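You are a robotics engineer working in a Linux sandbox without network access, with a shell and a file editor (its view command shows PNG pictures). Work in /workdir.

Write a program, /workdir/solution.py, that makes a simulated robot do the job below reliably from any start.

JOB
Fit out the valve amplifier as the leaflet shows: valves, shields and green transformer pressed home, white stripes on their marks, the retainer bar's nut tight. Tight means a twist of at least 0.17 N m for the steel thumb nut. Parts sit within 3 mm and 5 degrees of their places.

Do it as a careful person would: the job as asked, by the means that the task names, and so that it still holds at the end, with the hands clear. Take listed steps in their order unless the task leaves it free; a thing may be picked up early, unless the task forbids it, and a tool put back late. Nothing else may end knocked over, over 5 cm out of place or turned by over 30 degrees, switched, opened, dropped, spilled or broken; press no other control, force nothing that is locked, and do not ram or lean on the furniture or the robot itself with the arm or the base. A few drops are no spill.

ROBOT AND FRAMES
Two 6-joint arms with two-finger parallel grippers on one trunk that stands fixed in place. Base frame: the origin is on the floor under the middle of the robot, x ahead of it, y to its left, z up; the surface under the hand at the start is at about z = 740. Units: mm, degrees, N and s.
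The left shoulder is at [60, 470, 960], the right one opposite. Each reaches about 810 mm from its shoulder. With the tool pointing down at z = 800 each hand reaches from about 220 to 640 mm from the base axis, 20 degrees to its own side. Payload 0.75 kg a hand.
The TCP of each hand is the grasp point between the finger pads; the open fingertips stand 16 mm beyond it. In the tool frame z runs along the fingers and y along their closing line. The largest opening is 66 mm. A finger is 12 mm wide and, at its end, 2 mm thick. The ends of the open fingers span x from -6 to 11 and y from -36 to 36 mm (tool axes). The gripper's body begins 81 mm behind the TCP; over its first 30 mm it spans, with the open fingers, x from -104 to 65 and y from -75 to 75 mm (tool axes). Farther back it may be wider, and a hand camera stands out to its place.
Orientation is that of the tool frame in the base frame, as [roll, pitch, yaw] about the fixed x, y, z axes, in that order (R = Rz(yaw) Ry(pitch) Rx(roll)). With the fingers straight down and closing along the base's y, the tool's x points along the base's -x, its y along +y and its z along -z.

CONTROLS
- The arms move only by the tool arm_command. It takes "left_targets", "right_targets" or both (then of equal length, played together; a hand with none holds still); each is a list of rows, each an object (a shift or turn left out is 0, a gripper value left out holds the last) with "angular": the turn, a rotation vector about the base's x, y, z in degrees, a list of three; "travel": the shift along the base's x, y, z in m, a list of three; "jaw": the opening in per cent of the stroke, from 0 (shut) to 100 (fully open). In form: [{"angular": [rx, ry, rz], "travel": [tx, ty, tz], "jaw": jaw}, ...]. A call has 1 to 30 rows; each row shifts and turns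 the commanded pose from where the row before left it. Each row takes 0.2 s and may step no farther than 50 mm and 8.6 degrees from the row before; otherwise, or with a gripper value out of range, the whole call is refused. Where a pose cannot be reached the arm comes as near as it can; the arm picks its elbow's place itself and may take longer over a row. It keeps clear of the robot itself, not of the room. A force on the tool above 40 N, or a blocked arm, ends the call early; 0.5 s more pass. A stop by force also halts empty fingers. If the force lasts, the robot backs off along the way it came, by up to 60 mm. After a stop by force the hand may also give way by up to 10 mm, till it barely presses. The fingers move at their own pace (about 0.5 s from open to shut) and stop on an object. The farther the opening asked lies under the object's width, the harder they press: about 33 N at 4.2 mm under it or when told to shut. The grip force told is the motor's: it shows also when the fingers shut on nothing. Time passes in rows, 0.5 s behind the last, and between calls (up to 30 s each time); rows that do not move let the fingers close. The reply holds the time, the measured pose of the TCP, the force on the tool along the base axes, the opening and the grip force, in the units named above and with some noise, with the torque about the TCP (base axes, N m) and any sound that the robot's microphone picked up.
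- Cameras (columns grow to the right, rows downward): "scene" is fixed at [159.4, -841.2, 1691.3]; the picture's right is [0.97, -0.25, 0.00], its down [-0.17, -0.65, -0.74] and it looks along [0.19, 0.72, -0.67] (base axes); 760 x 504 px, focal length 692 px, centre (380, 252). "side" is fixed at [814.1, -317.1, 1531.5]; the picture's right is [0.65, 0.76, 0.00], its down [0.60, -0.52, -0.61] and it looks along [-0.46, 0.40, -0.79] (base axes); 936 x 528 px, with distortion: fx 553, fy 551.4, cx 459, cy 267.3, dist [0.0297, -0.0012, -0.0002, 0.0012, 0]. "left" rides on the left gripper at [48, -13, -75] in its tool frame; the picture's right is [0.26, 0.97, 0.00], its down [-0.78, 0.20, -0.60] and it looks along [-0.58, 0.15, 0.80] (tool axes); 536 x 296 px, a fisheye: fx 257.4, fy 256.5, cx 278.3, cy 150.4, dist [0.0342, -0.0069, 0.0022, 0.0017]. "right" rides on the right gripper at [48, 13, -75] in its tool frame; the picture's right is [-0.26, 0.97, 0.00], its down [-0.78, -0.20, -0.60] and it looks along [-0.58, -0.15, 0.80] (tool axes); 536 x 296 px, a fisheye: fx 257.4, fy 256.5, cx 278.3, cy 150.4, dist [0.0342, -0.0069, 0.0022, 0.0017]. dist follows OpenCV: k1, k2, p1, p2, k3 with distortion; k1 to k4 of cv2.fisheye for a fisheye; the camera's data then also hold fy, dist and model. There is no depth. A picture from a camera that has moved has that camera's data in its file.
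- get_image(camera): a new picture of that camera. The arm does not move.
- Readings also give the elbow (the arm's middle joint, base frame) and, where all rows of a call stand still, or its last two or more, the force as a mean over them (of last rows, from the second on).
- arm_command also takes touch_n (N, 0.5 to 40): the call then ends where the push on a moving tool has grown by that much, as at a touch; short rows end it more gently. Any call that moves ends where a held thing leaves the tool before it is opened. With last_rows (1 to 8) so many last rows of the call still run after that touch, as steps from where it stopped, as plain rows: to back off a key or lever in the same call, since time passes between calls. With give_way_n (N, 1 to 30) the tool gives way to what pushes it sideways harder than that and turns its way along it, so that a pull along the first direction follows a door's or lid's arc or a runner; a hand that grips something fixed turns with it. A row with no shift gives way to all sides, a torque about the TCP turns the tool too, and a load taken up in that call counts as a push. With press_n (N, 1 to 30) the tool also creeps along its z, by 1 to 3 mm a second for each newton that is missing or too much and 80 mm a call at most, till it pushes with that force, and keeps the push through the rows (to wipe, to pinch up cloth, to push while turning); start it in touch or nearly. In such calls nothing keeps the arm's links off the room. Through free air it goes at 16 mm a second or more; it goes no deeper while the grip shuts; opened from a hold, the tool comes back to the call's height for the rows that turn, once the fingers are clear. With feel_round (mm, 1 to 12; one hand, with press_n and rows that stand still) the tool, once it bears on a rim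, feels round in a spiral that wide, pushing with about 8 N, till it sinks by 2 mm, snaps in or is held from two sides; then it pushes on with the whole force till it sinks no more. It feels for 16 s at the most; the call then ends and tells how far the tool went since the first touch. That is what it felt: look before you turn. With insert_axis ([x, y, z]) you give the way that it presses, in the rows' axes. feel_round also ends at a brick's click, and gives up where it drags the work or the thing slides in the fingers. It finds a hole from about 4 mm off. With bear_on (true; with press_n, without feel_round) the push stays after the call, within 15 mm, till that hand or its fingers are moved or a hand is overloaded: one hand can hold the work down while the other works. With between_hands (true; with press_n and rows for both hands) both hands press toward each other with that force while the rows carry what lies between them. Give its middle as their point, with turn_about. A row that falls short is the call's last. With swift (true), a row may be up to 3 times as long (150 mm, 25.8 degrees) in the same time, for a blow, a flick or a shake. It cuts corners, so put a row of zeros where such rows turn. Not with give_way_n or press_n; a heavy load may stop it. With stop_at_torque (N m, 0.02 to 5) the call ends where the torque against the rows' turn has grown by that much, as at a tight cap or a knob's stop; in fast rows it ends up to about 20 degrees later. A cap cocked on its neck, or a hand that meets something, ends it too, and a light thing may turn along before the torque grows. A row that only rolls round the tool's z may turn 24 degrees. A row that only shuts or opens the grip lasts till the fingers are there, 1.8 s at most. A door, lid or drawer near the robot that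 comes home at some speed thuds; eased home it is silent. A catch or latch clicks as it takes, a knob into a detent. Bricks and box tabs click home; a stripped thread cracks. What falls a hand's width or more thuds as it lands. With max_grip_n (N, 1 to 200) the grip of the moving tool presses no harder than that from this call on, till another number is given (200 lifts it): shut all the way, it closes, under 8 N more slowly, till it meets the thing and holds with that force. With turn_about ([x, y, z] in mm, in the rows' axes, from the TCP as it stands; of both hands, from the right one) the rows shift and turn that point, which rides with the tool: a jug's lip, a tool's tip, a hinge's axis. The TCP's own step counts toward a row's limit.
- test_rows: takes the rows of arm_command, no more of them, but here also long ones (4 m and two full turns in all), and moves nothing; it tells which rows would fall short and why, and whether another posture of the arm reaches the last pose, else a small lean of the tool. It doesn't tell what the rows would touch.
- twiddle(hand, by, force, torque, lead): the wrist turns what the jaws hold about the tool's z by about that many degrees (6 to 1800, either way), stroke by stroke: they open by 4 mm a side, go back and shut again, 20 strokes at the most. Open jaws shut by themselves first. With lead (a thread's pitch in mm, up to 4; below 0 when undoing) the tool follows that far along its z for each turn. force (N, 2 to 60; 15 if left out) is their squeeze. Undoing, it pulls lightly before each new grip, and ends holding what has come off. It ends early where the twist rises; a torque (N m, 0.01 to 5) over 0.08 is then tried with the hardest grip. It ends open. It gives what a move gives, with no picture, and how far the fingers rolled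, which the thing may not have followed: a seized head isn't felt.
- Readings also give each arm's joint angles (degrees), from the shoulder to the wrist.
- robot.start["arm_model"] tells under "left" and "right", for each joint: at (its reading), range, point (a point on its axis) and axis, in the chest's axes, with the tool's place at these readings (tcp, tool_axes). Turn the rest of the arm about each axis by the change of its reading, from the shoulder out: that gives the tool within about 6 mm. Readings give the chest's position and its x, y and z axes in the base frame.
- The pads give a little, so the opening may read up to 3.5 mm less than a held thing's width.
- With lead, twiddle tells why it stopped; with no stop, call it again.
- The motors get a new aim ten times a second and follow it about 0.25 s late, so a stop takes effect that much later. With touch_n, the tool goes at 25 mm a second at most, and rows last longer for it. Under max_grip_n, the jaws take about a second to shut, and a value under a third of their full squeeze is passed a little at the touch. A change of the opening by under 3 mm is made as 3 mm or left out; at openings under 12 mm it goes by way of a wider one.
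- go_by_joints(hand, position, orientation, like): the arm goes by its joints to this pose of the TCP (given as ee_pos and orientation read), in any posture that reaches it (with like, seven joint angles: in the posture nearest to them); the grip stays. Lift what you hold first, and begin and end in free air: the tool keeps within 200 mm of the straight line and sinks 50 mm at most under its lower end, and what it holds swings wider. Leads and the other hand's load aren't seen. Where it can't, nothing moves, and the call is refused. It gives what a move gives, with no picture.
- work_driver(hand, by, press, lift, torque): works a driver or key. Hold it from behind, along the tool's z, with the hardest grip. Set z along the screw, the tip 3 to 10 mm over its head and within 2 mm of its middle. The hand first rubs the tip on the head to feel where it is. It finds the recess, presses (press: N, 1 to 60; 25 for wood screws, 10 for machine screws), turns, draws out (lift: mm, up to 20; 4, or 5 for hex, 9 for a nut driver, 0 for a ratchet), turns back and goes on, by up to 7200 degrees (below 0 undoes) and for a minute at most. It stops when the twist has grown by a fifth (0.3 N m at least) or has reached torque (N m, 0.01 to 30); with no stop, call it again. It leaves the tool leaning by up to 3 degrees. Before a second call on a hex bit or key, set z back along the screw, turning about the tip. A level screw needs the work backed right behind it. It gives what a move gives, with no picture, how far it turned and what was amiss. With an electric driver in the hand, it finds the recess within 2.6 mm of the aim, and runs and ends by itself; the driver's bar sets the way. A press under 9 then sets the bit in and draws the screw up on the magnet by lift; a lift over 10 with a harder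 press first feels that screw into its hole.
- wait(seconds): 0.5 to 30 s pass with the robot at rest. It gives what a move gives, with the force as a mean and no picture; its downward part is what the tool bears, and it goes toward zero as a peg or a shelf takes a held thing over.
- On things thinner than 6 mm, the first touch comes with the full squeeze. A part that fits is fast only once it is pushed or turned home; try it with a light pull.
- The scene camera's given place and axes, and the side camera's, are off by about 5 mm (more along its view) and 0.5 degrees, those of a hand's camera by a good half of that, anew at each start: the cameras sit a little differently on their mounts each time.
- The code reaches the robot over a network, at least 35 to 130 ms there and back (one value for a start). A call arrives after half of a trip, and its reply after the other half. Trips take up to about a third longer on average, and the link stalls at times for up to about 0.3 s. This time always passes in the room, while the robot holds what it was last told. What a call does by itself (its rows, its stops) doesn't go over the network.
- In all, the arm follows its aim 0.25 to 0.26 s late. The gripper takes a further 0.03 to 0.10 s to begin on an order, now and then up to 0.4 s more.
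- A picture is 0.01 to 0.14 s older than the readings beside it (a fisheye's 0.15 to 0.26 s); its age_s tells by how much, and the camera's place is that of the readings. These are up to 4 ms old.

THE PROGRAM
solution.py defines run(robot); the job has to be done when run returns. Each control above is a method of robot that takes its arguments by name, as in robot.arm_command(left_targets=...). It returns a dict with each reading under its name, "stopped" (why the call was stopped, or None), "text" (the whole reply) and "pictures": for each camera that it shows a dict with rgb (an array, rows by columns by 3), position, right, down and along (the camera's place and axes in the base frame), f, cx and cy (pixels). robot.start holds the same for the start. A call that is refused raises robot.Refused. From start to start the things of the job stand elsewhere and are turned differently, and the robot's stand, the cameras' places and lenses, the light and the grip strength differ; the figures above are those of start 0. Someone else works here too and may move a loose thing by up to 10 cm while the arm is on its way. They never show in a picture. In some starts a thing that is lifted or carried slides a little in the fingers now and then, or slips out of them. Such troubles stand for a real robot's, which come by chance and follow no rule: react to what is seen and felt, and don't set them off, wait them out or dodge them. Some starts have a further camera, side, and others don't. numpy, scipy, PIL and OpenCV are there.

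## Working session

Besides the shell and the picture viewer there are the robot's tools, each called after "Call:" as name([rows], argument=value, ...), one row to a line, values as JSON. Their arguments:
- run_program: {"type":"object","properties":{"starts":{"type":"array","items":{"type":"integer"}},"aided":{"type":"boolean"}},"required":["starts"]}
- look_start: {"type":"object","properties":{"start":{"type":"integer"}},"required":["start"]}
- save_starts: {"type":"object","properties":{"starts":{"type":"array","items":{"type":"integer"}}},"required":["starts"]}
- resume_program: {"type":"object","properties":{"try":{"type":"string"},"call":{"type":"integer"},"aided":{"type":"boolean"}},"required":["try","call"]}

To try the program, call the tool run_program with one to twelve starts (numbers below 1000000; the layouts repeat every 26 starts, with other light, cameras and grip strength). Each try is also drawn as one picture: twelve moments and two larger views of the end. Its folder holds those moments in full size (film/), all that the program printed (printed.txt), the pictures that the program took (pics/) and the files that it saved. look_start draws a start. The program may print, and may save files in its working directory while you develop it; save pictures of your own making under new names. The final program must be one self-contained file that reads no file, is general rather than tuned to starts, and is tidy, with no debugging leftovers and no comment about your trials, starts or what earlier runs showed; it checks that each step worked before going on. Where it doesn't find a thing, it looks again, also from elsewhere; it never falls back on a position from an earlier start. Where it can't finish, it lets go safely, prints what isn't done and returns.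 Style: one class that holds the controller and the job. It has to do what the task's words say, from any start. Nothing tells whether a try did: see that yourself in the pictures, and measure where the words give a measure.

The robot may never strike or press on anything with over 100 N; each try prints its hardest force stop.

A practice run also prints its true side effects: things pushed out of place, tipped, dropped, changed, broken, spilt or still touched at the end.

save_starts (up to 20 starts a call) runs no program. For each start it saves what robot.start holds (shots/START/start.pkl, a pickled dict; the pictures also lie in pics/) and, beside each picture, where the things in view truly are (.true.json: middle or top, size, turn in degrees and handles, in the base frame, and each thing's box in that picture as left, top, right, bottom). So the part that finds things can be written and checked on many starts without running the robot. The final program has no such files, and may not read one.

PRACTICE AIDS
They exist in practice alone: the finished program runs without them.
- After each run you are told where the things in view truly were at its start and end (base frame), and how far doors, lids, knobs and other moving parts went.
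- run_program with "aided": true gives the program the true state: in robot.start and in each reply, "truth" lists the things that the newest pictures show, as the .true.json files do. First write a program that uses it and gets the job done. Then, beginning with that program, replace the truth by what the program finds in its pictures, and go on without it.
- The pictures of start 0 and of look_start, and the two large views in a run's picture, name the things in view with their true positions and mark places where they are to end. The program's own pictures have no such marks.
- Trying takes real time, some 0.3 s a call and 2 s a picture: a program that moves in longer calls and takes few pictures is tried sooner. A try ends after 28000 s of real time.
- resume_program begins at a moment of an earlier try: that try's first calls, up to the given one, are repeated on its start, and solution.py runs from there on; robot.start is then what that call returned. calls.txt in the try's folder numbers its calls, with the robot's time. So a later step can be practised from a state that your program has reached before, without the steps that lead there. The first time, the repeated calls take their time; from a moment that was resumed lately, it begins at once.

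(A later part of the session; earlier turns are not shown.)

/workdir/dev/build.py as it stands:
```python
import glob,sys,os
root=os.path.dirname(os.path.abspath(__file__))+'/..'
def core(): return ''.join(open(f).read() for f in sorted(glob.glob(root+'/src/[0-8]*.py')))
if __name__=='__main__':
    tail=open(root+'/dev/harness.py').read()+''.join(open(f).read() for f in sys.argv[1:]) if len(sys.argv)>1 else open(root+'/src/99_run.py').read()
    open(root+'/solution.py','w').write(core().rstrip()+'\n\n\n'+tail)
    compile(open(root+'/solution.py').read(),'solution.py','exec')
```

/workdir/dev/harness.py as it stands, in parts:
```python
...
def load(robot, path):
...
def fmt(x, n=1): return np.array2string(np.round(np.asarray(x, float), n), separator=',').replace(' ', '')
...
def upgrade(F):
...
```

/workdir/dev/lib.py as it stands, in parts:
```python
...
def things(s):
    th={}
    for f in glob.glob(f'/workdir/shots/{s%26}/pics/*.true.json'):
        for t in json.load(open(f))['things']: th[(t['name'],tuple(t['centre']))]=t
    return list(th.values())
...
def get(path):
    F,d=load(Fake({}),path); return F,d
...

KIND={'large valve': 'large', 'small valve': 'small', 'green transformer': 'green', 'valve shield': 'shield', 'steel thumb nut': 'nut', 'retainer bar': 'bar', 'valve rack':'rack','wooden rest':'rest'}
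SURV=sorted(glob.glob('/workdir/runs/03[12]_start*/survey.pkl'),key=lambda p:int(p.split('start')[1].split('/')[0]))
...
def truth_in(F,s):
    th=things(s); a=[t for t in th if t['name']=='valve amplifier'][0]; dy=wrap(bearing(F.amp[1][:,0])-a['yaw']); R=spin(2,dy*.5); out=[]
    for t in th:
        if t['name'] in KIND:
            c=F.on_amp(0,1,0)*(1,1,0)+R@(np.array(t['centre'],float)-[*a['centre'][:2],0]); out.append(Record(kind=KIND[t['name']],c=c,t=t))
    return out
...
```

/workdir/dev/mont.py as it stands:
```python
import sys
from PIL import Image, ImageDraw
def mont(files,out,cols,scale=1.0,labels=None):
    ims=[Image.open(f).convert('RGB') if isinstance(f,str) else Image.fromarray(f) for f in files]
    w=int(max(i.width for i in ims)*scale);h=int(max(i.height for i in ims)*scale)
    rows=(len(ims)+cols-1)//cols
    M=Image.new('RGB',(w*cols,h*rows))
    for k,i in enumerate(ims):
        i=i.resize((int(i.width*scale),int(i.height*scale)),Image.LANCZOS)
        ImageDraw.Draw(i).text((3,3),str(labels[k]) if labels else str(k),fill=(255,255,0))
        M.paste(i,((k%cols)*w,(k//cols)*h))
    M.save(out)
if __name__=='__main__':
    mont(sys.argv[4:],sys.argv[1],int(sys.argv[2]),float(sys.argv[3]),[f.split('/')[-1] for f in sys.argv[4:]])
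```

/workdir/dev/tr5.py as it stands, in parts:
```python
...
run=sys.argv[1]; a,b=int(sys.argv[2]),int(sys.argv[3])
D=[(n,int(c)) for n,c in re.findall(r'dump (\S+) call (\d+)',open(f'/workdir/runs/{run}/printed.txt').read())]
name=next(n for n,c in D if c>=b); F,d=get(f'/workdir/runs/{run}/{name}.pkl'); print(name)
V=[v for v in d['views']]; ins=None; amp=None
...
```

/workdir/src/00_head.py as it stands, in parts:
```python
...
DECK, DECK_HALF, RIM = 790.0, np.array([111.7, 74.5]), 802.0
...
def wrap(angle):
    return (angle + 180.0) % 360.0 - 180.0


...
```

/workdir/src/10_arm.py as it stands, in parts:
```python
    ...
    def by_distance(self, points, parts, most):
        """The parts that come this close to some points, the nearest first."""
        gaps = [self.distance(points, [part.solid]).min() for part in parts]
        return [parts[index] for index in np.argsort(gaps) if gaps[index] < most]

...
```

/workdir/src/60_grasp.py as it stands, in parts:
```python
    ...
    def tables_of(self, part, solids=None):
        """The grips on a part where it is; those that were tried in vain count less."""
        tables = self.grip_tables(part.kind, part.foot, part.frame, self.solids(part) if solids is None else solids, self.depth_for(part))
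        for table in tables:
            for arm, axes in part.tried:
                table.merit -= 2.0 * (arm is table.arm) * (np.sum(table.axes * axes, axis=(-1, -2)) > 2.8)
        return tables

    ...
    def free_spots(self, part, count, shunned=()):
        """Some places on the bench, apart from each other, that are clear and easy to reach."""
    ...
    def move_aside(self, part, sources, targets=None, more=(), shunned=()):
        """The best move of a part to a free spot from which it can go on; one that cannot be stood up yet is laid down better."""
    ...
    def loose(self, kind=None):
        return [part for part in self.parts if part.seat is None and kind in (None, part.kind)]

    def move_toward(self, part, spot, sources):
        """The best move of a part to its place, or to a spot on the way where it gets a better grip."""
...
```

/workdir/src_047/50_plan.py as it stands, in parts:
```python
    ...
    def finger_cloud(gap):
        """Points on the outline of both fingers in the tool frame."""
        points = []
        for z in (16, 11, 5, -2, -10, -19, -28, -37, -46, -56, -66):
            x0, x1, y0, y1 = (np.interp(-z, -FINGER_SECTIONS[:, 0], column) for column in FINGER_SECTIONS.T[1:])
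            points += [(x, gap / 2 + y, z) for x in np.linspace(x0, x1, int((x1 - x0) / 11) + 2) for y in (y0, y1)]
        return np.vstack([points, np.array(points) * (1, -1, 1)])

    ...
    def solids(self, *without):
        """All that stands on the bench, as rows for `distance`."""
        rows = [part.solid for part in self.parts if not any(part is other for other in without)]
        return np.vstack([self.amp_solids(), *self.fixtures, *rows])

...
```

View /workdir/runs/052_start68/film.png

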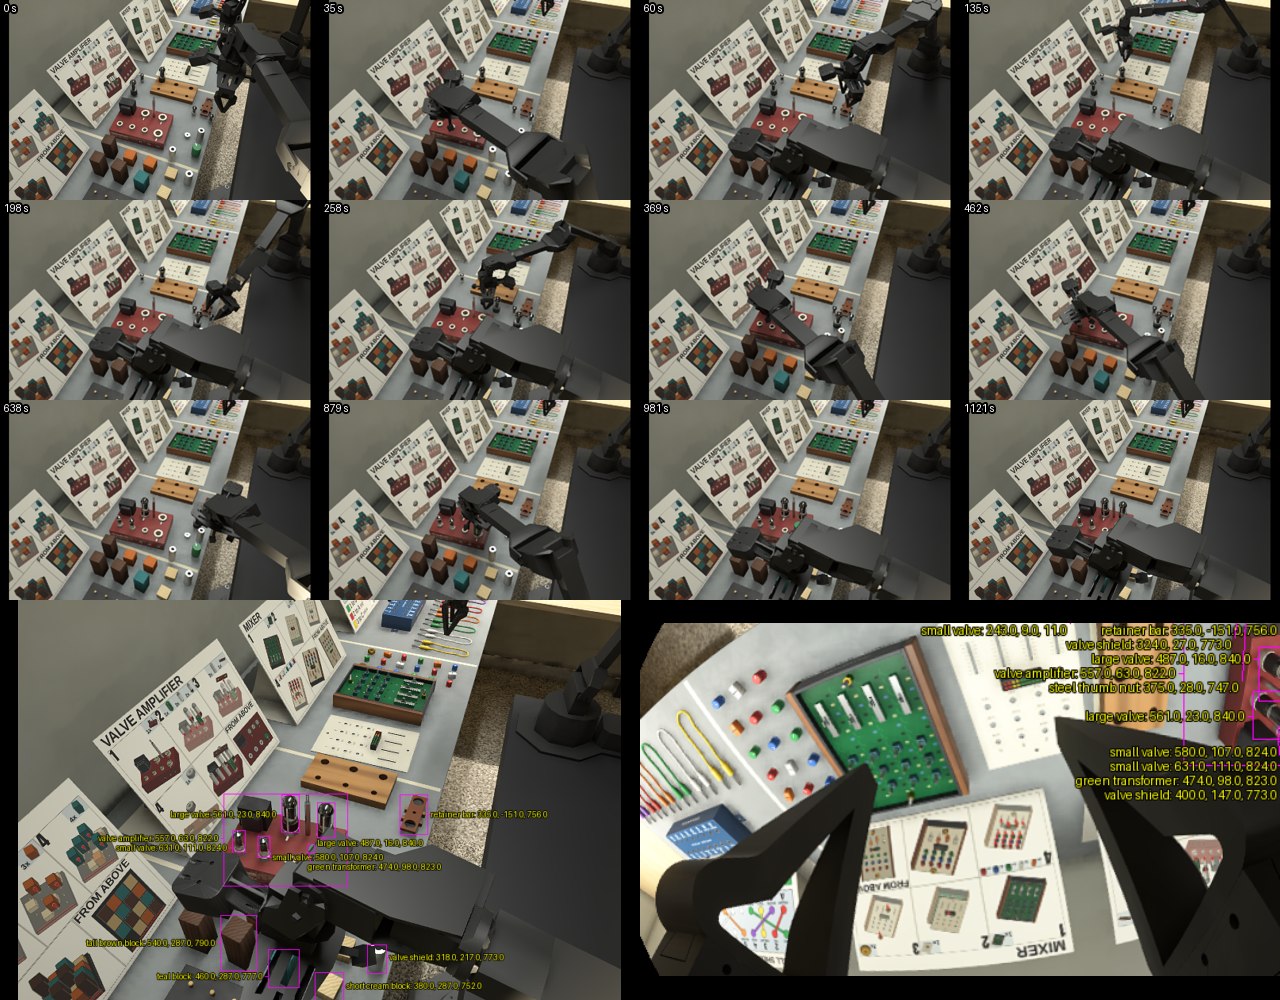

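```bash
cd /workdir/dev; export PYTHONPATH=$PYTHONPATH:.; cat lib.py; cat > t43.py <<'E'
from lib import *
import re
# track true places of all loose things through a run; report changes
for run in sys.argv[1:]:
    T=open(f'/workdir/runs/{run}/printed.txt').read(); last={}
    for name in re.findall(r'dump (m\d+) call',T):
        d=pickle.load(open(f'/workdir/runs/{run}/{name}.pkl','rb'))
        for n,nm,kw,r in d['log']:
            for t in r.get('truth') or []:
                if t['name'] in ('retainer bar','valve amplifier','valve rack','wooden rest','steel thumb nut'):
                    v=(t['centre'],t['yaw']); o=last.get(t['name'])
                    if o and (np.linalg.norm(np.subtract(v[0],o[0][0]))>1.5 or abs(wrap(v[1]-o[0][1]))>1.5) and (t['centre'][2]<765 or 'ampl' in t['name']): print(run,name,o[1],n,t['name'],o[0],v)
                    if not o or np.linalg.norm(np.subtract(v[0],o[0][0]))>1.5 or abs(wrap(v[1]-o[0][1]))>1.5: last[t['name']]=(v,n)
                    else: last[t['name']]=(o[0],n)
E
python3 t43.py 052_start44 052_start32 052_start68; grep "====" ../runs/052_start44/printed.txt | cut -c1-180
```

```text
import sys,os,pickle,time,json,glob
sys.path.insert(0,os.path.dirname(os.path.abspath(__file__)))
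import build
open('/tmp/core_%d.py'%os.getpid(),'w').write(build.core())
exec(compile(build.core(),'/tmp/core_%d.py'%os.getpid(),'exec'))
from mont import mont
np.set_printoptions(precision=2, suppress=True, linewidth=170)
class Fake:
    Refused=Exception
    def __init__(s,start): s.start=start
def things(s):
    th={}
    for f in glob.glob(f'/workdir/shots/{s%26}/pics/*.true.json'):
        for t in json.load(open(f))['things']: th[(t['name'],tuple(t['centre']))]=t
    return list(th.values())
def draw(view,pts,col=(0,255,255),im=None,k=3):
    if im is None: im=cv2.resize(np.clip(view.rgb,0,255).astype(np.uint8),None,fx=k,fy=k,interpolation=cv2.INTER_CUBIC)
    for p in np.reshape(pts,(-1,2)):
        if np.all(np.abs(p)<5000): cv2.circle(im,tuple(np.rint((p+.5)*k-.5).astype(int).tolist()),1,col,-1)
    return im
exec(open(os.path.dirname(os.path.abspath(__file__))+'/harness.py').read())
def get(path):
    F,d=load(Fake({}),path); return F,d
def slab(views,O,U,W,ur,vr,res,grid=10,gamma=.65):
    uu,vv=np.meshgrid(np.arange(*ur,res),np.arange(vr[1],vr[0],-res)); P=np.array(O,float)+uu[...,None]*U+vv[...,None]*W; ims=[]
    for v in views:
        uv=Fitter.project(v,P).astype(np.float32); ims.append(cv2.remap(v.rgb,uv[...,0],uv[...,1],cv2.INTER_CUBIC))
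    im=(255*np.clip(np.median(ims,0)/255,0,1)**gamma).astype(np.uint8).copy()
    if not grid: return im
    for g in range(int(np.ceil(ur[0]/grid))*grid,int(ur[1]),grid):
        x=int(round((g-ur[0])/res)); cv2.putText(im,str(g),(x-8,12),0,.3,(0,255,255))
        for g2 in range(int(np.ceil(vr[0]/grid))*grid,int(vr[1]),grid): cv2.circle(im,(x,int(round((vr[1]-g2)/res))),1,(0,255,255),-1)
    for g in range(int(np.ceil(vr[0]/grid))*grid,int(vr[1]),grid): cv2.putText(im,str(g),(1,int(round((vr[1]-g)/res))+3),0,.3,(0,255,255))
    return im
def sideview(v,P,w,zr,res,z0=740,**k):
    d=np.r_[P[:2],0]-v.place; U=unit(np.array([d[1],-d[0],0])); return slab([v],[P[0],P[1],z0],U,UP,(-w,w),zr,res,**k)
def save(im,path='/tmp/m.png'): cv2.imwrite(path,np.ascontiguousarray(im[...,::-1]))

KIND={'large valve': 'large', 'small valve': 'small', 'green transformer': 'green', 'valve shield': 'shield', 'steel thumb nut': 'nut', 'retainer bar': 'bar', 'valve rack':'rack','wooden rest':'rest'}
SURV=sorted(glob.glob('/workdir/runs/03[12]_start*/survey.pkl'),key=lambda p:int(p.split('start')[1].split('/')[0]))
def sno(p): return int(p.split('start')[1].split('/')[0])
def truth_in(F,s):
    th=things(s); a=[t for t in th if t['name']=='valve amplifier'][0]; dy=wrap(bearing(F.amp[1][:,0])-a['yaw']); R=spin(2,dy*.5); out=[]
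    for t in th:
        if t['name'] in KIND:
            c=F.on_amp(0,1,0)*(1,1,0)+R@(np.array(t['centre'],float)-[*a['centre'][:2],0]); out.append(Record(kind=KIND[t['name']],c=c,t=t))
    return out
def overlay(v,kind,foot,frame,k=4,pad=14,gamma=.7,pose=None):
    place=v.place
    E=Fitter.outline(kind,(place-foot)@frame); uv=np.vstack([Fitter.project(v,foot+p[x]@frame.T) for p,_,_,x in E])
    im=cv2.resize((255*np.clip(v.rgb/235,0,1)**gamma).astype(np.uint8),None,fx=k,fy=k,interpolation=cv2.INTER_CUBIC); draw(v,uv,(255,0,255),im,k)
    a=np.clip(uv.min(0)-pad,0,None).astype(int)*k; b=np.clip(uv.max(0)+pad,20,None).astype(int)*k
    return im[min(a[1],im.shape[0]-8):b[1],min(a[0],im.shape[1]-8):b[0]]
def crops(F,V,c,n=5,half=55,size=260):
    c=np.array(c,float); L=[]
    for v in V:
        uv=F.project(v,c[None]); 
        if F.sample(F.layer(v,'open'),uv)[0]>.99: L.append((np.linalg.norm(c-v.place),v))
    out=[]
    for d,v in sorted(L,key=lambda e:e[0])[:n]:
        e=unit(c-v.place); U=unit(np.cross(e,[1,0,0.01])); W=np.cross(U,e)
        out.append(slab([Record(**{**v.__dict__,'rgb':v.rgb.astype(np.float32)})],c,U,W,(-half,half),(-half,half),2*half/size,grid=0,gamma=.75))
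    return out
052_start44 m10 401 402 retainer bar ([307.0, -29.0, 756.0], -83.0) ([307.0, -28.0, 757.0], -81.0)
052_start44 m10 407 408 retainer bar ([307.0, -28.0, 757.0], -81.0) ([309.0, -34.0, 757.0], -69.0)
052_start32 m2 96 97 valve amplifier ([526.0, 155.0, 822.0], -85.0) ([521.0, 153.0, 822.0], -87.0)
052_start68 m2 118 119 valve rack ([509.0, -206.0, 751.0], -89.0) ([507.0, -206.0, 751.0], -90.0)
052_start68 m6 261 262 valve amplifier ([558.0, 61.0, 822.0], -176.0) ([557.0, 63.0, 822.0], -175.0)
  #69 next_move(0) ==== large (74.0, 41.0): large at [620.,43.,740.] left merit 5.6 lean 35 head -32 h 74 aside None t 116
  #141 next_move(0) ==== large (74.0, 41.0): large at [475.,90.,793.] left merit 8.1 lean 10 head -91 h 59 aside None t 234
  #173 next_move(0) ==== large (74.0, 41.0): large at [476.,89.,792.] right merit 9.0 lean 45 head 68 h 44 aside None t 282
  #205 next_move(0) ==== green (80.0, -41.0): green at [253.,26.,740.] left merit 10.6 lean 15 head -173 h 42 aside None t 332
  #251 next_move(0) ==== small (26.0, -41.0): small at [298.,292.,740.] left merit 10.3 lean 15 head -98 h 43 aside None t 400
  #285 next_move(0) ==== small (-26.0, -41.0): large at [541.,-61.,752.] right merit 10.5 lean 20 head 35 h 59 aside [274.,86.,740.] t 462
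  #308 next_move(0) ==== small (-26.0, -41.0): small at [605.,-52.,741.] right merit 0.8 lean 50 head 68 h 43 aside [274.,226.,740.] t 518
  #336 next_move(0) ==== small (-26.0, -41.0): small at [274.,226.,741.] left merit 10.3 lean 15 head -133 h 35 aside None t 577
  #370 next_move(0) ==== small (-78.0, -41.0): large at [274.,86.,740.] left merit 11.0 lean 15 head -133 h 59 aside [314.,286.,740.] t 638
  #395 next_move(0) ==== small (-78.0, -41.0): small at [360.,23.,748.] left merit -3.2 lean 70 head -209 h 29 aside None t 690
  #434 next_move(0) ==== large (0.0, 41.0): large at [311.,286.,740.] left merit 10.8 lean 10 head -65 h 59 aside None t 765
  #475 next_move(0) ==== shield (26.0, -41.0): shield at [560.,205.,739.] left merit 8.2 lean 15 head -119 h 58 aside None t 817
  #515 next_move(0) ==== shield (-26.0, -41.0): shield at [470.,312.,739.] left merit 9.3 lean 15 head -68 h 32 aside None t 875
  #580 next_move(0) ==== shield (-78.0, -41.0): shield at [557.,58.,739.] right merit 5.9 lean 55 head 61 h 58 aside [274.,86.,740.] t 958
  #605 next_move(0) ==== shield (-78.0, -41.0): shield at [274.,86.,740.] left merit 9.4 lean 15 head -148 h 32 aside None t 998
  #661 next_move(0) ==== bar (37.0, 41.0): bar at [305.,-30.,752.] left merit 6.4 lean 15 head -83 h 11 aside None t 1075
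```

```bash
cd /workdir; sed -n 1,111p src/35_parts.py; sed -n 148,256p src/35_parts.py
```

```text
    # ---------------------------------------------------------------- finding the parts

    @staticmethod
    def outline(kind, eye):
        """For each piece of a thing seen from `eye`: outline points, the ways along and out, and which are exposed."""
        ahead = unit(LOOKS[kind][0][0].mean(0) - eye)
        aside = unit(np.cross(ahead, (0.01, 0.02, 1.0)))
        basis = np.column_stack([aside, np.cross(ahead, aside)])

        def flat(points):
            return (100.0 * (points - eye) @ basis / ((points - eye) @ ahead)[:, None]).astype(np.float32)

        hulls = [points[cv2.convexHull(flat(points), returnPoints=False)[:, 0]] for points, *_ in LOOKS[kind]]
        edges = []
        for hull, (_, name, count, _) in zip(hulls, LOOKS[kind]):
            loop = np.vstack([hull, hull[:1]])
            run = np.append(0.0, np.cumsum(np.linalg.norm(np.diff(flat(loop), axis=0), axis=1)))
            stops = (np.arange(count) + 0.5) * run[-1] / count
            points = np.column_stack([np.interp(stops, run, column) for column in loop.T])
            along = unit(np.diff(loop, axis=0))[np.searchsorted(run, stops) - 1]
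            across = unit(np.cross(along, points - eye))
            across *= np.sign(np.sum(across * (points - hull.mean(0)), axis=1))[:, None]
            exposed = np.full(count, np.ptp(hull[:, 2]) > 0.1 or unit(eye - hull.mean(0))[2] > 0.25)
            for other, look in zip(hulls, LOOKS[kind]):
                if other is not hull and (look[1] == name == "-light" or look is LOOKS[kind][0] and look[1] == "edge" and name != "-edge"):
                    exposed &= [cv2.pointPolygonTest(flat(other), spot, True) < 0.0 for spot in flat(points + 1.5 * across).tolist()]
            edges.append((points, along, across, exposed))
        return edges

    def showing(self, views, point):
        """The views that have a point near enough and within their open area."""
        return [view for view in views if np.linalg.norm(view.place - point) < 480.0 and self.sample(self.layer(view, "open"), self.project(view, point[None]))[0] > 0.99]

    def consensus(self, views, name, points, share=0.5):
        """A quantile of what the views show of a layer at each point; infinite where none sees it."""
        values = np.full((len(views),) + points.shape[:-1], np.inf, np.float32)
        for row, view in zip(values, views):
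            pixels = self.project(view, points)
            seen = (self.sample(self.layer(view, "open"), pixels) > 0.99) & (np.linalg.norm(points - view.place, axis=-1) < 480.0)
            row[seen] = self.sample(self.layer(view, name), pixels[seen])
        values.sort(0)
        ranks = np.rint(share * np.maximum(np.isfinite(values).sum(0) - 1, 0)).astype(int)
        return np.take_along_axis(values, ranks[None], 0)[0]

    def match(self, views, kind, feet, frames, grain, solids):
        """How clearly the outline of a thing shows in the views at each of these poses."""
        middle = UP * np.vstack([look[0] for look in LOOKS[kind]])[:, 2].max() / 2
        slopes = np.arange(-85.0, 90.0, 10.0) if kind not in ("bar", "rack") else np.full(18, 89.0)
        if kind not in self.outlines:
            self.outlines[kind] = [self.outline(kind, middle + 300.0 * spin(1, -slope)[:, 0]) for slope in slopes]
        middles = feet + frames @ middle
        total, weight = np.zeros(len(feet)), np.full(len(feet), 0.5)
        for view in views:
            far = np.linalg.norm(middles - view.place, axis=1)
            seen = np.flatnonzero((self.sample(self.layer(view, "open"), self.project(view, middles)) > 0.99) & (far < 480.0))
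            seen = seen[self.in_sight(view.place, middles[seen], solids)]
            eyes = unit(np.einsum("ni,nij->nj", view.place - middles[seen], frames[seen]))
            bins = np.minimum(np.degrees(np.arcsin(eyes[:, 2])) // 10 + 9, 17).astype(int)
            facing = frames[seen] @ spin(2, bearing(eyes) * (slopes[0] < 0))
            score, count = np.zeros(len(seen)), np.zeros(len(seen))
            for index, (_, name, _, _) in enumerate(LOOKS[kind]):
                points, _, across, exposed = (np.array(column)[:, ::2] for column in zip(*(edges[index] for edges in self.outlines[kind])))
                pairs = np.concatenate([points - grain * across, points + grain * across], 1)[bins]
                pixels = self.project(view, feet[seen, None] + pairs @ np.swapaxes(facing, 1, 2))
                step = self.step(view, name, *np.split(pixels, 2, 1)) - 0.05 * (name == "any")
                usable = exposed[bins] & np.logical_and(*np.split(self.sample(self.layer(view, "open"), pixels) > 0.99, 2, 1))
                score += np.sum(np.clip(step / 0.3, -1.0, 1.0) * usable, axis=1)
                count += usable.sum(1)
            trust = (300.0 / far[seen]) ** 2 / 25.0
            total[seen] += trust * score
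            weight[seen] += trust * count
        return total / weight

    def fit(self, views, kind, foot, frame, spread, reaches=(5, 3, 2), pivot=0.0, solids=None, basis=np.eye(3)):
        """Fits a thing's pose to its edges, from a guess that may be off by `spread` (shifts along a basis, turns about a pivot)."""
        centre, pieces = foot + frame @ (pivot * UP if np.ndim(pivot) == 0 else pivot), np.eye(len(LOOKS[kind]))

        def posed(values):
            turn = twist(basis @ values[3:6])
            return centre + basis @ values[:3] + turn @ (foot - centre), turn @ frame

        values, spread = np.zeros(6 + len(pieces)), np.append(spread, np.full(len(pieces), 0.5))
        for reach in reaches:
            place, axes = posed(values)
            tracks, swells, expected = [], [], 0
            for view in views:
                scale = view.focal[0] / np.linalg.norm(place + axes @ LOOKS[kind][0][0].mean(0) - view.place)
                for (points, along, across, exposed), (_, name, _, slack), piece in zip(self.outline(kind, (view.place - place) @ axes), LOOKS[kind], pieces):
                    spots, weight = place + points @ axes.T, 1.0 / np.hypot(1.0, 2.0 * slack * scale)
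                    found, normals, clear, shown = self.trace(view, spots, (along @ axes.T, across @ axes.T), name, 0.035, reach + round(slack * scale))
                    if solids is not None:
                        exposed = exposed & self.in_sight(view.place, spots, solids)
                    if kind in STRIPES:
                        exposed = exposed & ((np.abs(bearing(points)) > 40.0) | (np.abs(along[:, 2]) < 0.7))
                    use = clear & exposed
                    expected += np.sum(shown & exposed)
                    tracks.append((view, points[use], found[use], weight * normals[use]))
                    swells.append(np.tile(weight * scale * piece, (use.sum(), 1)))
            swells = np.vstack(swells)
            values, _, misses = self.adjust(lambda values: self.edge_misses(tracks, *posed(values)) + swells @ values[6:],
                                            values, 0.0 * values, spread / 2.0, 0.25 * reach, 2)
        foot, frame = posed(values)
        share = np.sum(np.abs(misses) < 1.0) / max(expected, 20)
        score = self.match(views, kind, foot[None], frame[None], 2.0 if len(views) > 2 else 1.5, () if solids is None else solids)[0] + share / 2
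        return Record(foot=foot, frame=frame, share=share, score=score, change=values)

    @staticmethod
    def grid(xs, ys, height):
        return np.stack([*np.meshgrid(xs, ys, indexing="ij"), np.full((len(xs), len(ys)), height)], -1)

    def refine(self, views, kind, foot, frame, step, count, spread, solids, sense=0.0):
        """A thing's pose and score from a guess that may be some steps off.

        One that lies is also tried end for end; `sense` is the evidence so far that it lies the guessed way round."""
        guesses, fits, lying = [(foot, frame, sense)], [], frame[2, 2] < 0.7
        if lying:
            guesses.append((foot + (2.0 * SMALL_MIDDLE if kind == "small" else SHAPES[kind].height + 5.0) * frame[:, 2], spin(2, 180.0) @ frame, -sense))
        for *guess, sense in guesses:
            fit = self.fit(views, kind, *self.home_in(views, kind, *guess, step, count, solids), spread, (3, 2), TELLTALES[kind][0], solids)
            fit.sense = sense + (self.cap_signs(views, fit.foot, fit.frame, solids) if lying and kind == "small" else 0.0)
            fits.append(fit)
        best = max(fits, key=lambda fit: fit.score + fit.sense)
        best.sense = best.sense + best.score - np.mean([fit.score + fit.sense for fit in fits])
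        return best

    def new_part(self, kind, foot, frame, score, sense=0.0):
        part = Record(kind=kind, score=score, sense=sense, seat=None, home=None, others=None, doubt=GUESS, looked=np.zeros(360), moves=0, misses=0, tried=[], turned=0.0)
        part.foot, part.frame, part.inside, part.gripped = foot, frame, (foot, frame), (foot, frame)
        part.solid = self.solid_of(kind, foot, frame) if kind in SHAPES else None
        return part

    def candidates(self, views, kind, xs, ys, lying, solids):
        """The best few poses of a kind of thing over a patch of the bench, standing or lying."""
        tell, name, least, grain = TELLTALES[kind]
        if lying:
            levels, frames = [TABLE + SHAPES[kind].radius], spin(2, np.arange(0.0, 360.0, 20.0)) @ spin(1, 90.0)
        else:
            levels = [TABLE + tell + lift for lift in {"bar": [12.0], "shield": [0.0], "nut": [0.0], "rack": [0.0]}.get(kind, [0.0, 12.5])]
            frames = spin(2, np.arange(0.0, 180.0, 6.0) if kind in ("bar", "rack") else np.zeros(1))
        step = grain * (1.5 if lying else 1.0)
        cells = np.array([self.grid(np.arange(*xs, step), np.arange(*ys, step), level) for level in levels])
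        values = np.nan_to_num(self.consensus(views, name.lstrip("-"), cells), posinf=float(name[0] == "-"))
        if name[0] == "-":
            values = np.minimum(ndimage.grey_closing(values, (1, 13, 13)), 1.0 if kind in ("small", "large") else 1.3) - values
        elif kind in ("bar", "rack"):
            values = ndimage.uniform_filter(values, (1, 7, 7))
        cells = cells[(values > least) & (np.minimum(self.distance(cells, solids), self.beside(cells)) > (6.0 if lying else 0.0))]
        frames = np.tile(frames, (len(cells), 1, 1))
        cells = np.repeat(cells, len(frames) // max(len(cells), 1), axis=0)
        feet = cells - tell * frames[:, :, 2]
        scores, found = self.match(views, kind, feet, frames, grain, solids), []
        while len(found) < 3 + 2 * COUNTS.get(kind, 0) and scores.max(initial=0.0) > 0.12:
            best = scores.argmax()
            scores[np.hypot(*(cells - cells[best]).T[:2]) < 6.0 * grain] = 0.0
            how = (4, (3, 3, 2, 2, 2, 5)) if lying else (2, (8, 8, 8, 0.2, 0.2, 8))
            fit = self.refine(self.showing(views, cells[best]), kind, feet[best], frames[best], step / 2.5, *how, solids)
            found.append(self.new_part(kind, fit.foot, fit.frame, fit.score, fit.sense))
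        return found

    def find_parts(self, views, xs, ys):
        """Adds the parts that are still unaccounted for, as far as they show on this patch of the bench."""
        for kind in ("bar", "green", "large", "shield", "small", "nut"):
            missing = COUNTS[kind] - sum(part.kind == kind for part in self.parts)
            if not missing:
                continue
            solids = self.solids()
            found = self.candidates(views, kind, xs, ys, False, solids)
            if kind == "small" or kind in ("green", "large") and sum(part.score > 0.9 for part in found) < missing:
                found += self.candidates(views, kind, xs, ys, True, solids)
            for part in sorted(found, key=lambda part: -part.score):
                axis = part.foot + np.linspace(0.45, 0.9, 5)[:, None] * SHAPES[kind].height * part.frame[:, 2]
                apart = self.distance(axis, self.solids()).min() > min(SHAPES[kind].radius, 12.0) - (8.0 if self.lies(part) else 4.0)
                if missing and apart and part.score > (0.7 if kind == "nut" else 0.55):
                    self.parts.append(part)
                    missing -= 1
            for view in views:
                view.layers = {name: view.layers[name] for name in ("open", "grey") if name in view.layers}

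    def find_fixtures(self, views):
        """Finds the rack, and how high the things of the neighbouring bays stand."""
        racks = self.candidates(views, "rack", (self.front + 50.0, self.back - 50.0), (self.middle - 220.0, self.middle + 220.0), False, self.amp_solids())
        for rack in sorted((rack for rack in racks if rack.score > 0.55), key=lambda rack: -rack.score)[:1]:
            self.fixtures.append(np.array([*rack.foot[:2], bearing(rack.frame[:, 0]), 105.0, 55.0, 0.0, TABLE + 22.0]))
        xs, ys, zs = (FIELD_LOW[axis] + FIELD_STEP * np.arange(FIELD_SIZE[axis]) for axis in range(3))
        beside = np.abs(np.abs(ys - self.middle) - BAY_HALF - 110.0) < 90.0
        taken = np.zeros(FIELD_SIZE, bool)
        taken[:, beside, 0] = ((xs > self.front + 10.0) & (xs < self.back))[:, None]
        for level in np.flatnonzero(zs < TABLE + 110.0)[1:]:
            cells = self.grid(xs, ys[beside], zs[level])[taken[:, beside, level - 1]]
            stays = np.zeros(taken[:, beside, level].shape, bool)
            stays[taken[:, beside, level - 1]] = self.consensus(views, "vivid", cells, 0.2) > 0.3
            taken[:, beside, level] = ndimage.binary_opening(stays, np.ones((3, 3)))
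        taken[..., 0] = False
        self.field = (ndimage.distance_transform_edt(~taken) * FIELD_STEP - FIELD_STEP / 2).astype(np.float32)

    def beside(self, points):
        """From each point to the things of the neighbouring bays."""
        cells = np.clip(np.rint((points - FIELD_LOW) / FIELD_STEP), 0, np.array(FIELD_SIZE) - 1).astype(np.int16)
        return self.field[cells[..., 0], cells[..., 1], cells[..., 2]]

    def stripe_signs(self, views, kind, foot, frame, solids):
        """For each degree round a keyed part's own axes: how much it looks like the stripe, and how well it is seen."""
        angles = np.arange(360.0)
        total, weight = np.zeros(360), np.zeros(360)
        for view in views:
            for radii, heights, flank, square in STRIPES[kind]:
                points = foot + (np.array(radii)[..., None] * compass(angles)[:, None] + np.array(heights)[..., None] * UP) @ frame.T
                normals = (compass(angles) if np.ndim(heights) else np.tile(UP, (360, 1))) @ frame.T
                pixels, middles = self.project(view, points), points.mean(1)
                facing = np.sum(normals * unit((view.place - middles) @ (np.eye(3) - np.ndim(heights) * np.outer(frame[:, 2], frame[:, 2]))), axis=1)
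                shade = self.sample(self.layer(view, "white" if kind == "large" else "green"), pixels) * (1.0 if kind == "large" else -1.0)
                inside = ndimage.uniform_filter1d(shade, 7, axis=0, mode="wrap")
                ridge = np.quantile(inside - np.maximum(np.roll(shade, flank, 0), np.roll(shade, -flank, 0)), 0.35, axis=1)
                width = np.linalg.norm(np.roll(pixels, 6, 0) - np.roll(pixels, -6, 0), axis=2).mean(1)
                seen = (self.sample(self.layer(view, "open"), pixels).min(1) > 0.99) & (facing > square) & self.in_sight(view.place, middles, solids, 2.5)
                trust = seen * np.clip(width / 6.0 - 0.25, 0.0, 1.0) * np.clip(np.linalg.norm(pixels[:, 0] - pixels[:, -1], axis=1) / 12.0, 0.0, 1.0)
                total += trust * np.clip(ridge, -0.05, 0.3)
                weight += trust
        return total, weight
```

```bash
cd /workdir/dev; export PYTHONPATH=$PYTHONPATH:.; cat > t44.py <<'E'
from lib import *
print([ (t['name'],t['size'],t['foot_top_z']) for t in things(44) if t['name'] in('wooden rest','retainer bar','valve rack','valve amplifier')][:4])
F,d=get('/workdir/runs/052_start44/m9.pkl'); upgrade(F)
for p in F.parts: print(p.kind,fmt(p.foot,0),fmt(p.frame[:,2],2),p.seat,p.moves)
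print(F.fixtures,F.front,F.back,F.middle)
p=[p for p in F.loose('small')][0]; spot=(-78.,-41.)
t=time.time(); m=F.move_toward(p,spot,F.tables_of(p)); print(m.merit,m.aside,time.time()-t)
others=[o for o in F.loose() if o is not p]
print([tb.merit.max() for tb in F.tables_of(p)], [tb.merit.max() for tb in F.tables_of(p,F.solids(p,*others))])
fr=F.move_toward(p,spot,F.tables_of(p,F.solids(p,*others))); print(fr.merit,fr.aside,fr.arm.side)
hand=fr.place+np.vstack([F.finger_cloud(32),F.body])@fr.axes.T
print([(o.kind,o.moves) for o in F.by_distance(hand,others,14)])
for o in F.by_distance(hand,others,14):
    shunned = [(*(fr.place - 70.0 * fr.axes[:, 2])[:2], 0.0, 0.0, 0.0, 75.0, DECK)]
    print(o.kind,F.free_spots(o,6,shunned), F.move_aside(o,F.tables_of(o),shunned=shunned).merit)
E
python3 t44.py; cat pp.py | head -30
```

```text
[('valve amplifier', [224.0, 150.0, 165.0], [740.0, 905.0]), ('retainer bar', [112.0, 34.0, 8.0], [752.0, 760.0])]
bar [305.,-30.,752.] [0.,-0.,1.] None 0
green [394.,80.,792.] [0.,0.,1.] (80.0, -41.0) 0
large [310.,286.,740.] [0.,0.,1.] None 2
large [476.,89.,792.] [0.,0.,1.] (74.0, 41.0) 0
shield [470.,312.,739.] [0.,-0.,1.] None 0
shield [557.,58.,739.] [0.,0.,1.] None 0
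shield [560.,205.,739.] [0.,0.,1.] None 0
small [392.,134.,796.] [0.,0.,1.] (26.0, -41.0) 0
small [391.,186.,796.] [0.,0.,1.] (-26.0, -41.0) 1
small [360.,23.,748.] [-0.87,0.48,0.03] None 0
nut [287.,152.,740.] [-0.,0.,1.] None 0
[array([466.01, -31.88,   0.02, 105.  ,  55.  ,   0.  , 762.  ]), array([304.7 , -30.04,  96.78,  20.  ,  24.  ,   0.  , 760.  ])] 239.0 664.0 95.61864821182311
-3.2354605690607694 None 12.973427772521973
[np.float64(-3.6630036797038583), np.float64(-3.783834196087489)] [np.float64(3.946909130590001), np.float64(3.868442000086464)]
2.6266128255520633 None left
[('bar', 0)]
bar [] -99.0
from feas3 import *
mont([plot(world(int(s)),1.0) for s in sys.argv[1:]],'/tmp/m.png',3,1.0,sys.argv[1:])
```

```bash
cd /workdir; awk '/#742 next_move/,/#800/' runs/052_start28/printed.txt | cut -c1-200 | head -40;  awk '/#624 next_move/,/#745/' runs/052_start48/printed.txt | cut -c1-200 | tail -22
```

```text
  #742 next_move(0) ==== nut (37.0, 41.0): nut at [295.,163.,741.] left merit 6.6 lean 5 head -142 h 17 aside None t 1064
  #745 confirm(0) v0 score 1.17 moved [-7.8,6.9,-0.7] z 740.0 tilt [0.,0.]
  #748 confirm(0) v1 score 1.28 moved [-0.1,-0.4,-0.6] z 739.4 tilt [0.,0.1]
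  #753 inspect(1) v2 share 1.00/1.00 change [0.3,0.4,0.9,0.,0.] gap 24.1
  #755 inspect(1) v3 share 0.95/0.97 change [0.3,0.2,1.3,0.,0.] gap 24.1
  #755 sight_again(0) fit 0.90 share 0.69 n 37 off [-0.4,-0.7,-2.4] [-1.3,0.1,-0.9] | true-est (tool x,y,z) [-2.2,-0.1,-0.5] tilt 0 est [1.4,-0.3]
  #757 inspect(1) v4 share 0.85/0.88 change [0.2,0.6,1.,-0.3,-0.] gap 24.1
  #757 sight_again(0) fit 0.76 share 0.61 n 75 off [0.8,-0.5,-2.7] [-1.1,-0.9,-0.7] | true-est (tool x,y,z) [-1.5,-0.4,-1.1] tilt 2 est [-0.5,1.7]
  #761 settle(3) MISS [-0.2,-0.4,-2.2]
  #763 aim_over(2) [0.,-0.9,5.7]
  #767 touch_down(4) [-2.3,-0.,3.7]
  #769 seek(2) True [0.9,-0.3,-6.6]
  #771 touch_down(2) [0.2,-0.2,2.3]
  #772 swivel(1) -140.0 turn -4.6 off [-1.,-1.6,-0.1] Tz 0.05
   STOPPED 773 stopped in row 2 (left hand): the force on the tool passed its limit at 40 N (the readings
  #782 regrip(10) 150 gap 24.1
  #783 swivel(1) -150.0 turn -154.4 off [0.3,-0.4,-1.3] Tz 0.06
  #793 regrip(10) 150 gap 24.3
  #794 swivel(1) -150.0 turn 56.0 off [0.3,-0.3,-1.2] Tz -0.02
  #802 regrip(8) 150 gap 24.3
  #803 swivel(1) -150.0 turn -93.9 off [-0.,-0.1,-0.6] Tz 0.06
  #811 regrip(8) 150 gap 22.8
  #812 swivel(1) -150.0 turn 115.9 off [-0.,-0.1,-0.4] Tz 0.04
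  #820 regrip(8) 150 gap 24.3
  #821 swivel(1) -150.0 turn -34.2 off [0.1,0.1,-0.6] Tz 0.04
  #829 regrip(8) 150 gap 24.3
  #830 swivel(1) -150.0 turn 175.8 off [-0.3,0.2,-0.8] Tz 0.06
  #839 regrip(9) 150 gap 23.0
  #840 swivel(1) -150.0 turn 25.6 off [0.5,-0.2,-0.3] Tz 0.06
  #847 regrip(7) 150 gap 24.1
  #848 swivel(1) -150.0 turn -124.2 off [-0.1,0.1,-0.9] Tz 0.05
  #856 settle(1) MISS [0.2,1.4,-0.1]
  #857 regrip(9) 146 gap 24.1
  #858 swivel(1) -150.0 turn 86.1 off [0.1,-0.1,-0.5] Tz 0.03
  #867 regrip(9) 150 gap 24.3
  #868 swivel(1) -150.0 turn -64.3 off [-0.1,-0.2,-0.5] Tz 0.07
  #870 swivel(2) -240.0 turn -76.4 off [-1.2,0.9,-0.4] Tz 0.00
  #872 swivel(2) -240.0 turn -76.9 off [-0.4,0.4,-0.5] Tz -0.02
  #874 swivel(2) -240.0 turn -77.0 off [-0.,0.3,-0.6] Tz 0.06
  #876 swivel(2) -240.0 turn -77.4 off [0.,0.2,-0.7] Tz 0.01
  #679 regrip(8) 150 gap 24.1
  #680 swivel(1) -150.0 turn 117.7 off [-0.3,-0.4,-0.7] Tz 0.12
  #689 regrip(9) 146 gap 24.4
  #690 swivel(1) -150.0 turn -32.3 off [-0.1,-0.2,-0.7] Tz 0.11
  #699 regrip(9) 146 gap 23.5
  #700 swivel(1) -150.0 turn 177.4 off [1.,0.1,-0.7] Tz 0.12
  #707 settle(1) MISS [-0.2,2.1,-2.4]
  #709 regrip(9) 142 gap 23.3
  #710 swivel(1) -150.0 turn 27.2 off [-1.5,-0.2,-0.4] Tz 0.14
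   STOPPED 711 stopped in row 2 (left hand): the force on the tool passed its limit at 40 N (the readings
  #721 regrip(11) 142 gap 23.5
  #722 swivel(1) -150.0 turn -122.8 off [0.,-0.3,-0.4] Tz 0.08
  #731 regrip(9) 138 gap 22.9
  #732 swivel(1) -150.0 turn 87.2 off [0.2,-0.1,-0.] Tz 0.12
  #740 regrip(8) 134 gap 22.9
  #741 swivel(1) -150.0 turn -59.2 off [-0.2,-0.1,-0.5] Tz 0.05
  swivel raised: the left arm was stopped: out of reach
  stroke raised: the left arm was stopped: out of reach
  advance raised: the left arm was stopped: out of reach
thumb nut: the left arm was stopped: out of reach
dump m15 call 745 t 1128.1
  #745 next_move(0) ==== nut (37.0, 41.0): nut at [489.,126.,896.] left merit 9.6 lean 10 head -7 h 17 aside None t 1128
```

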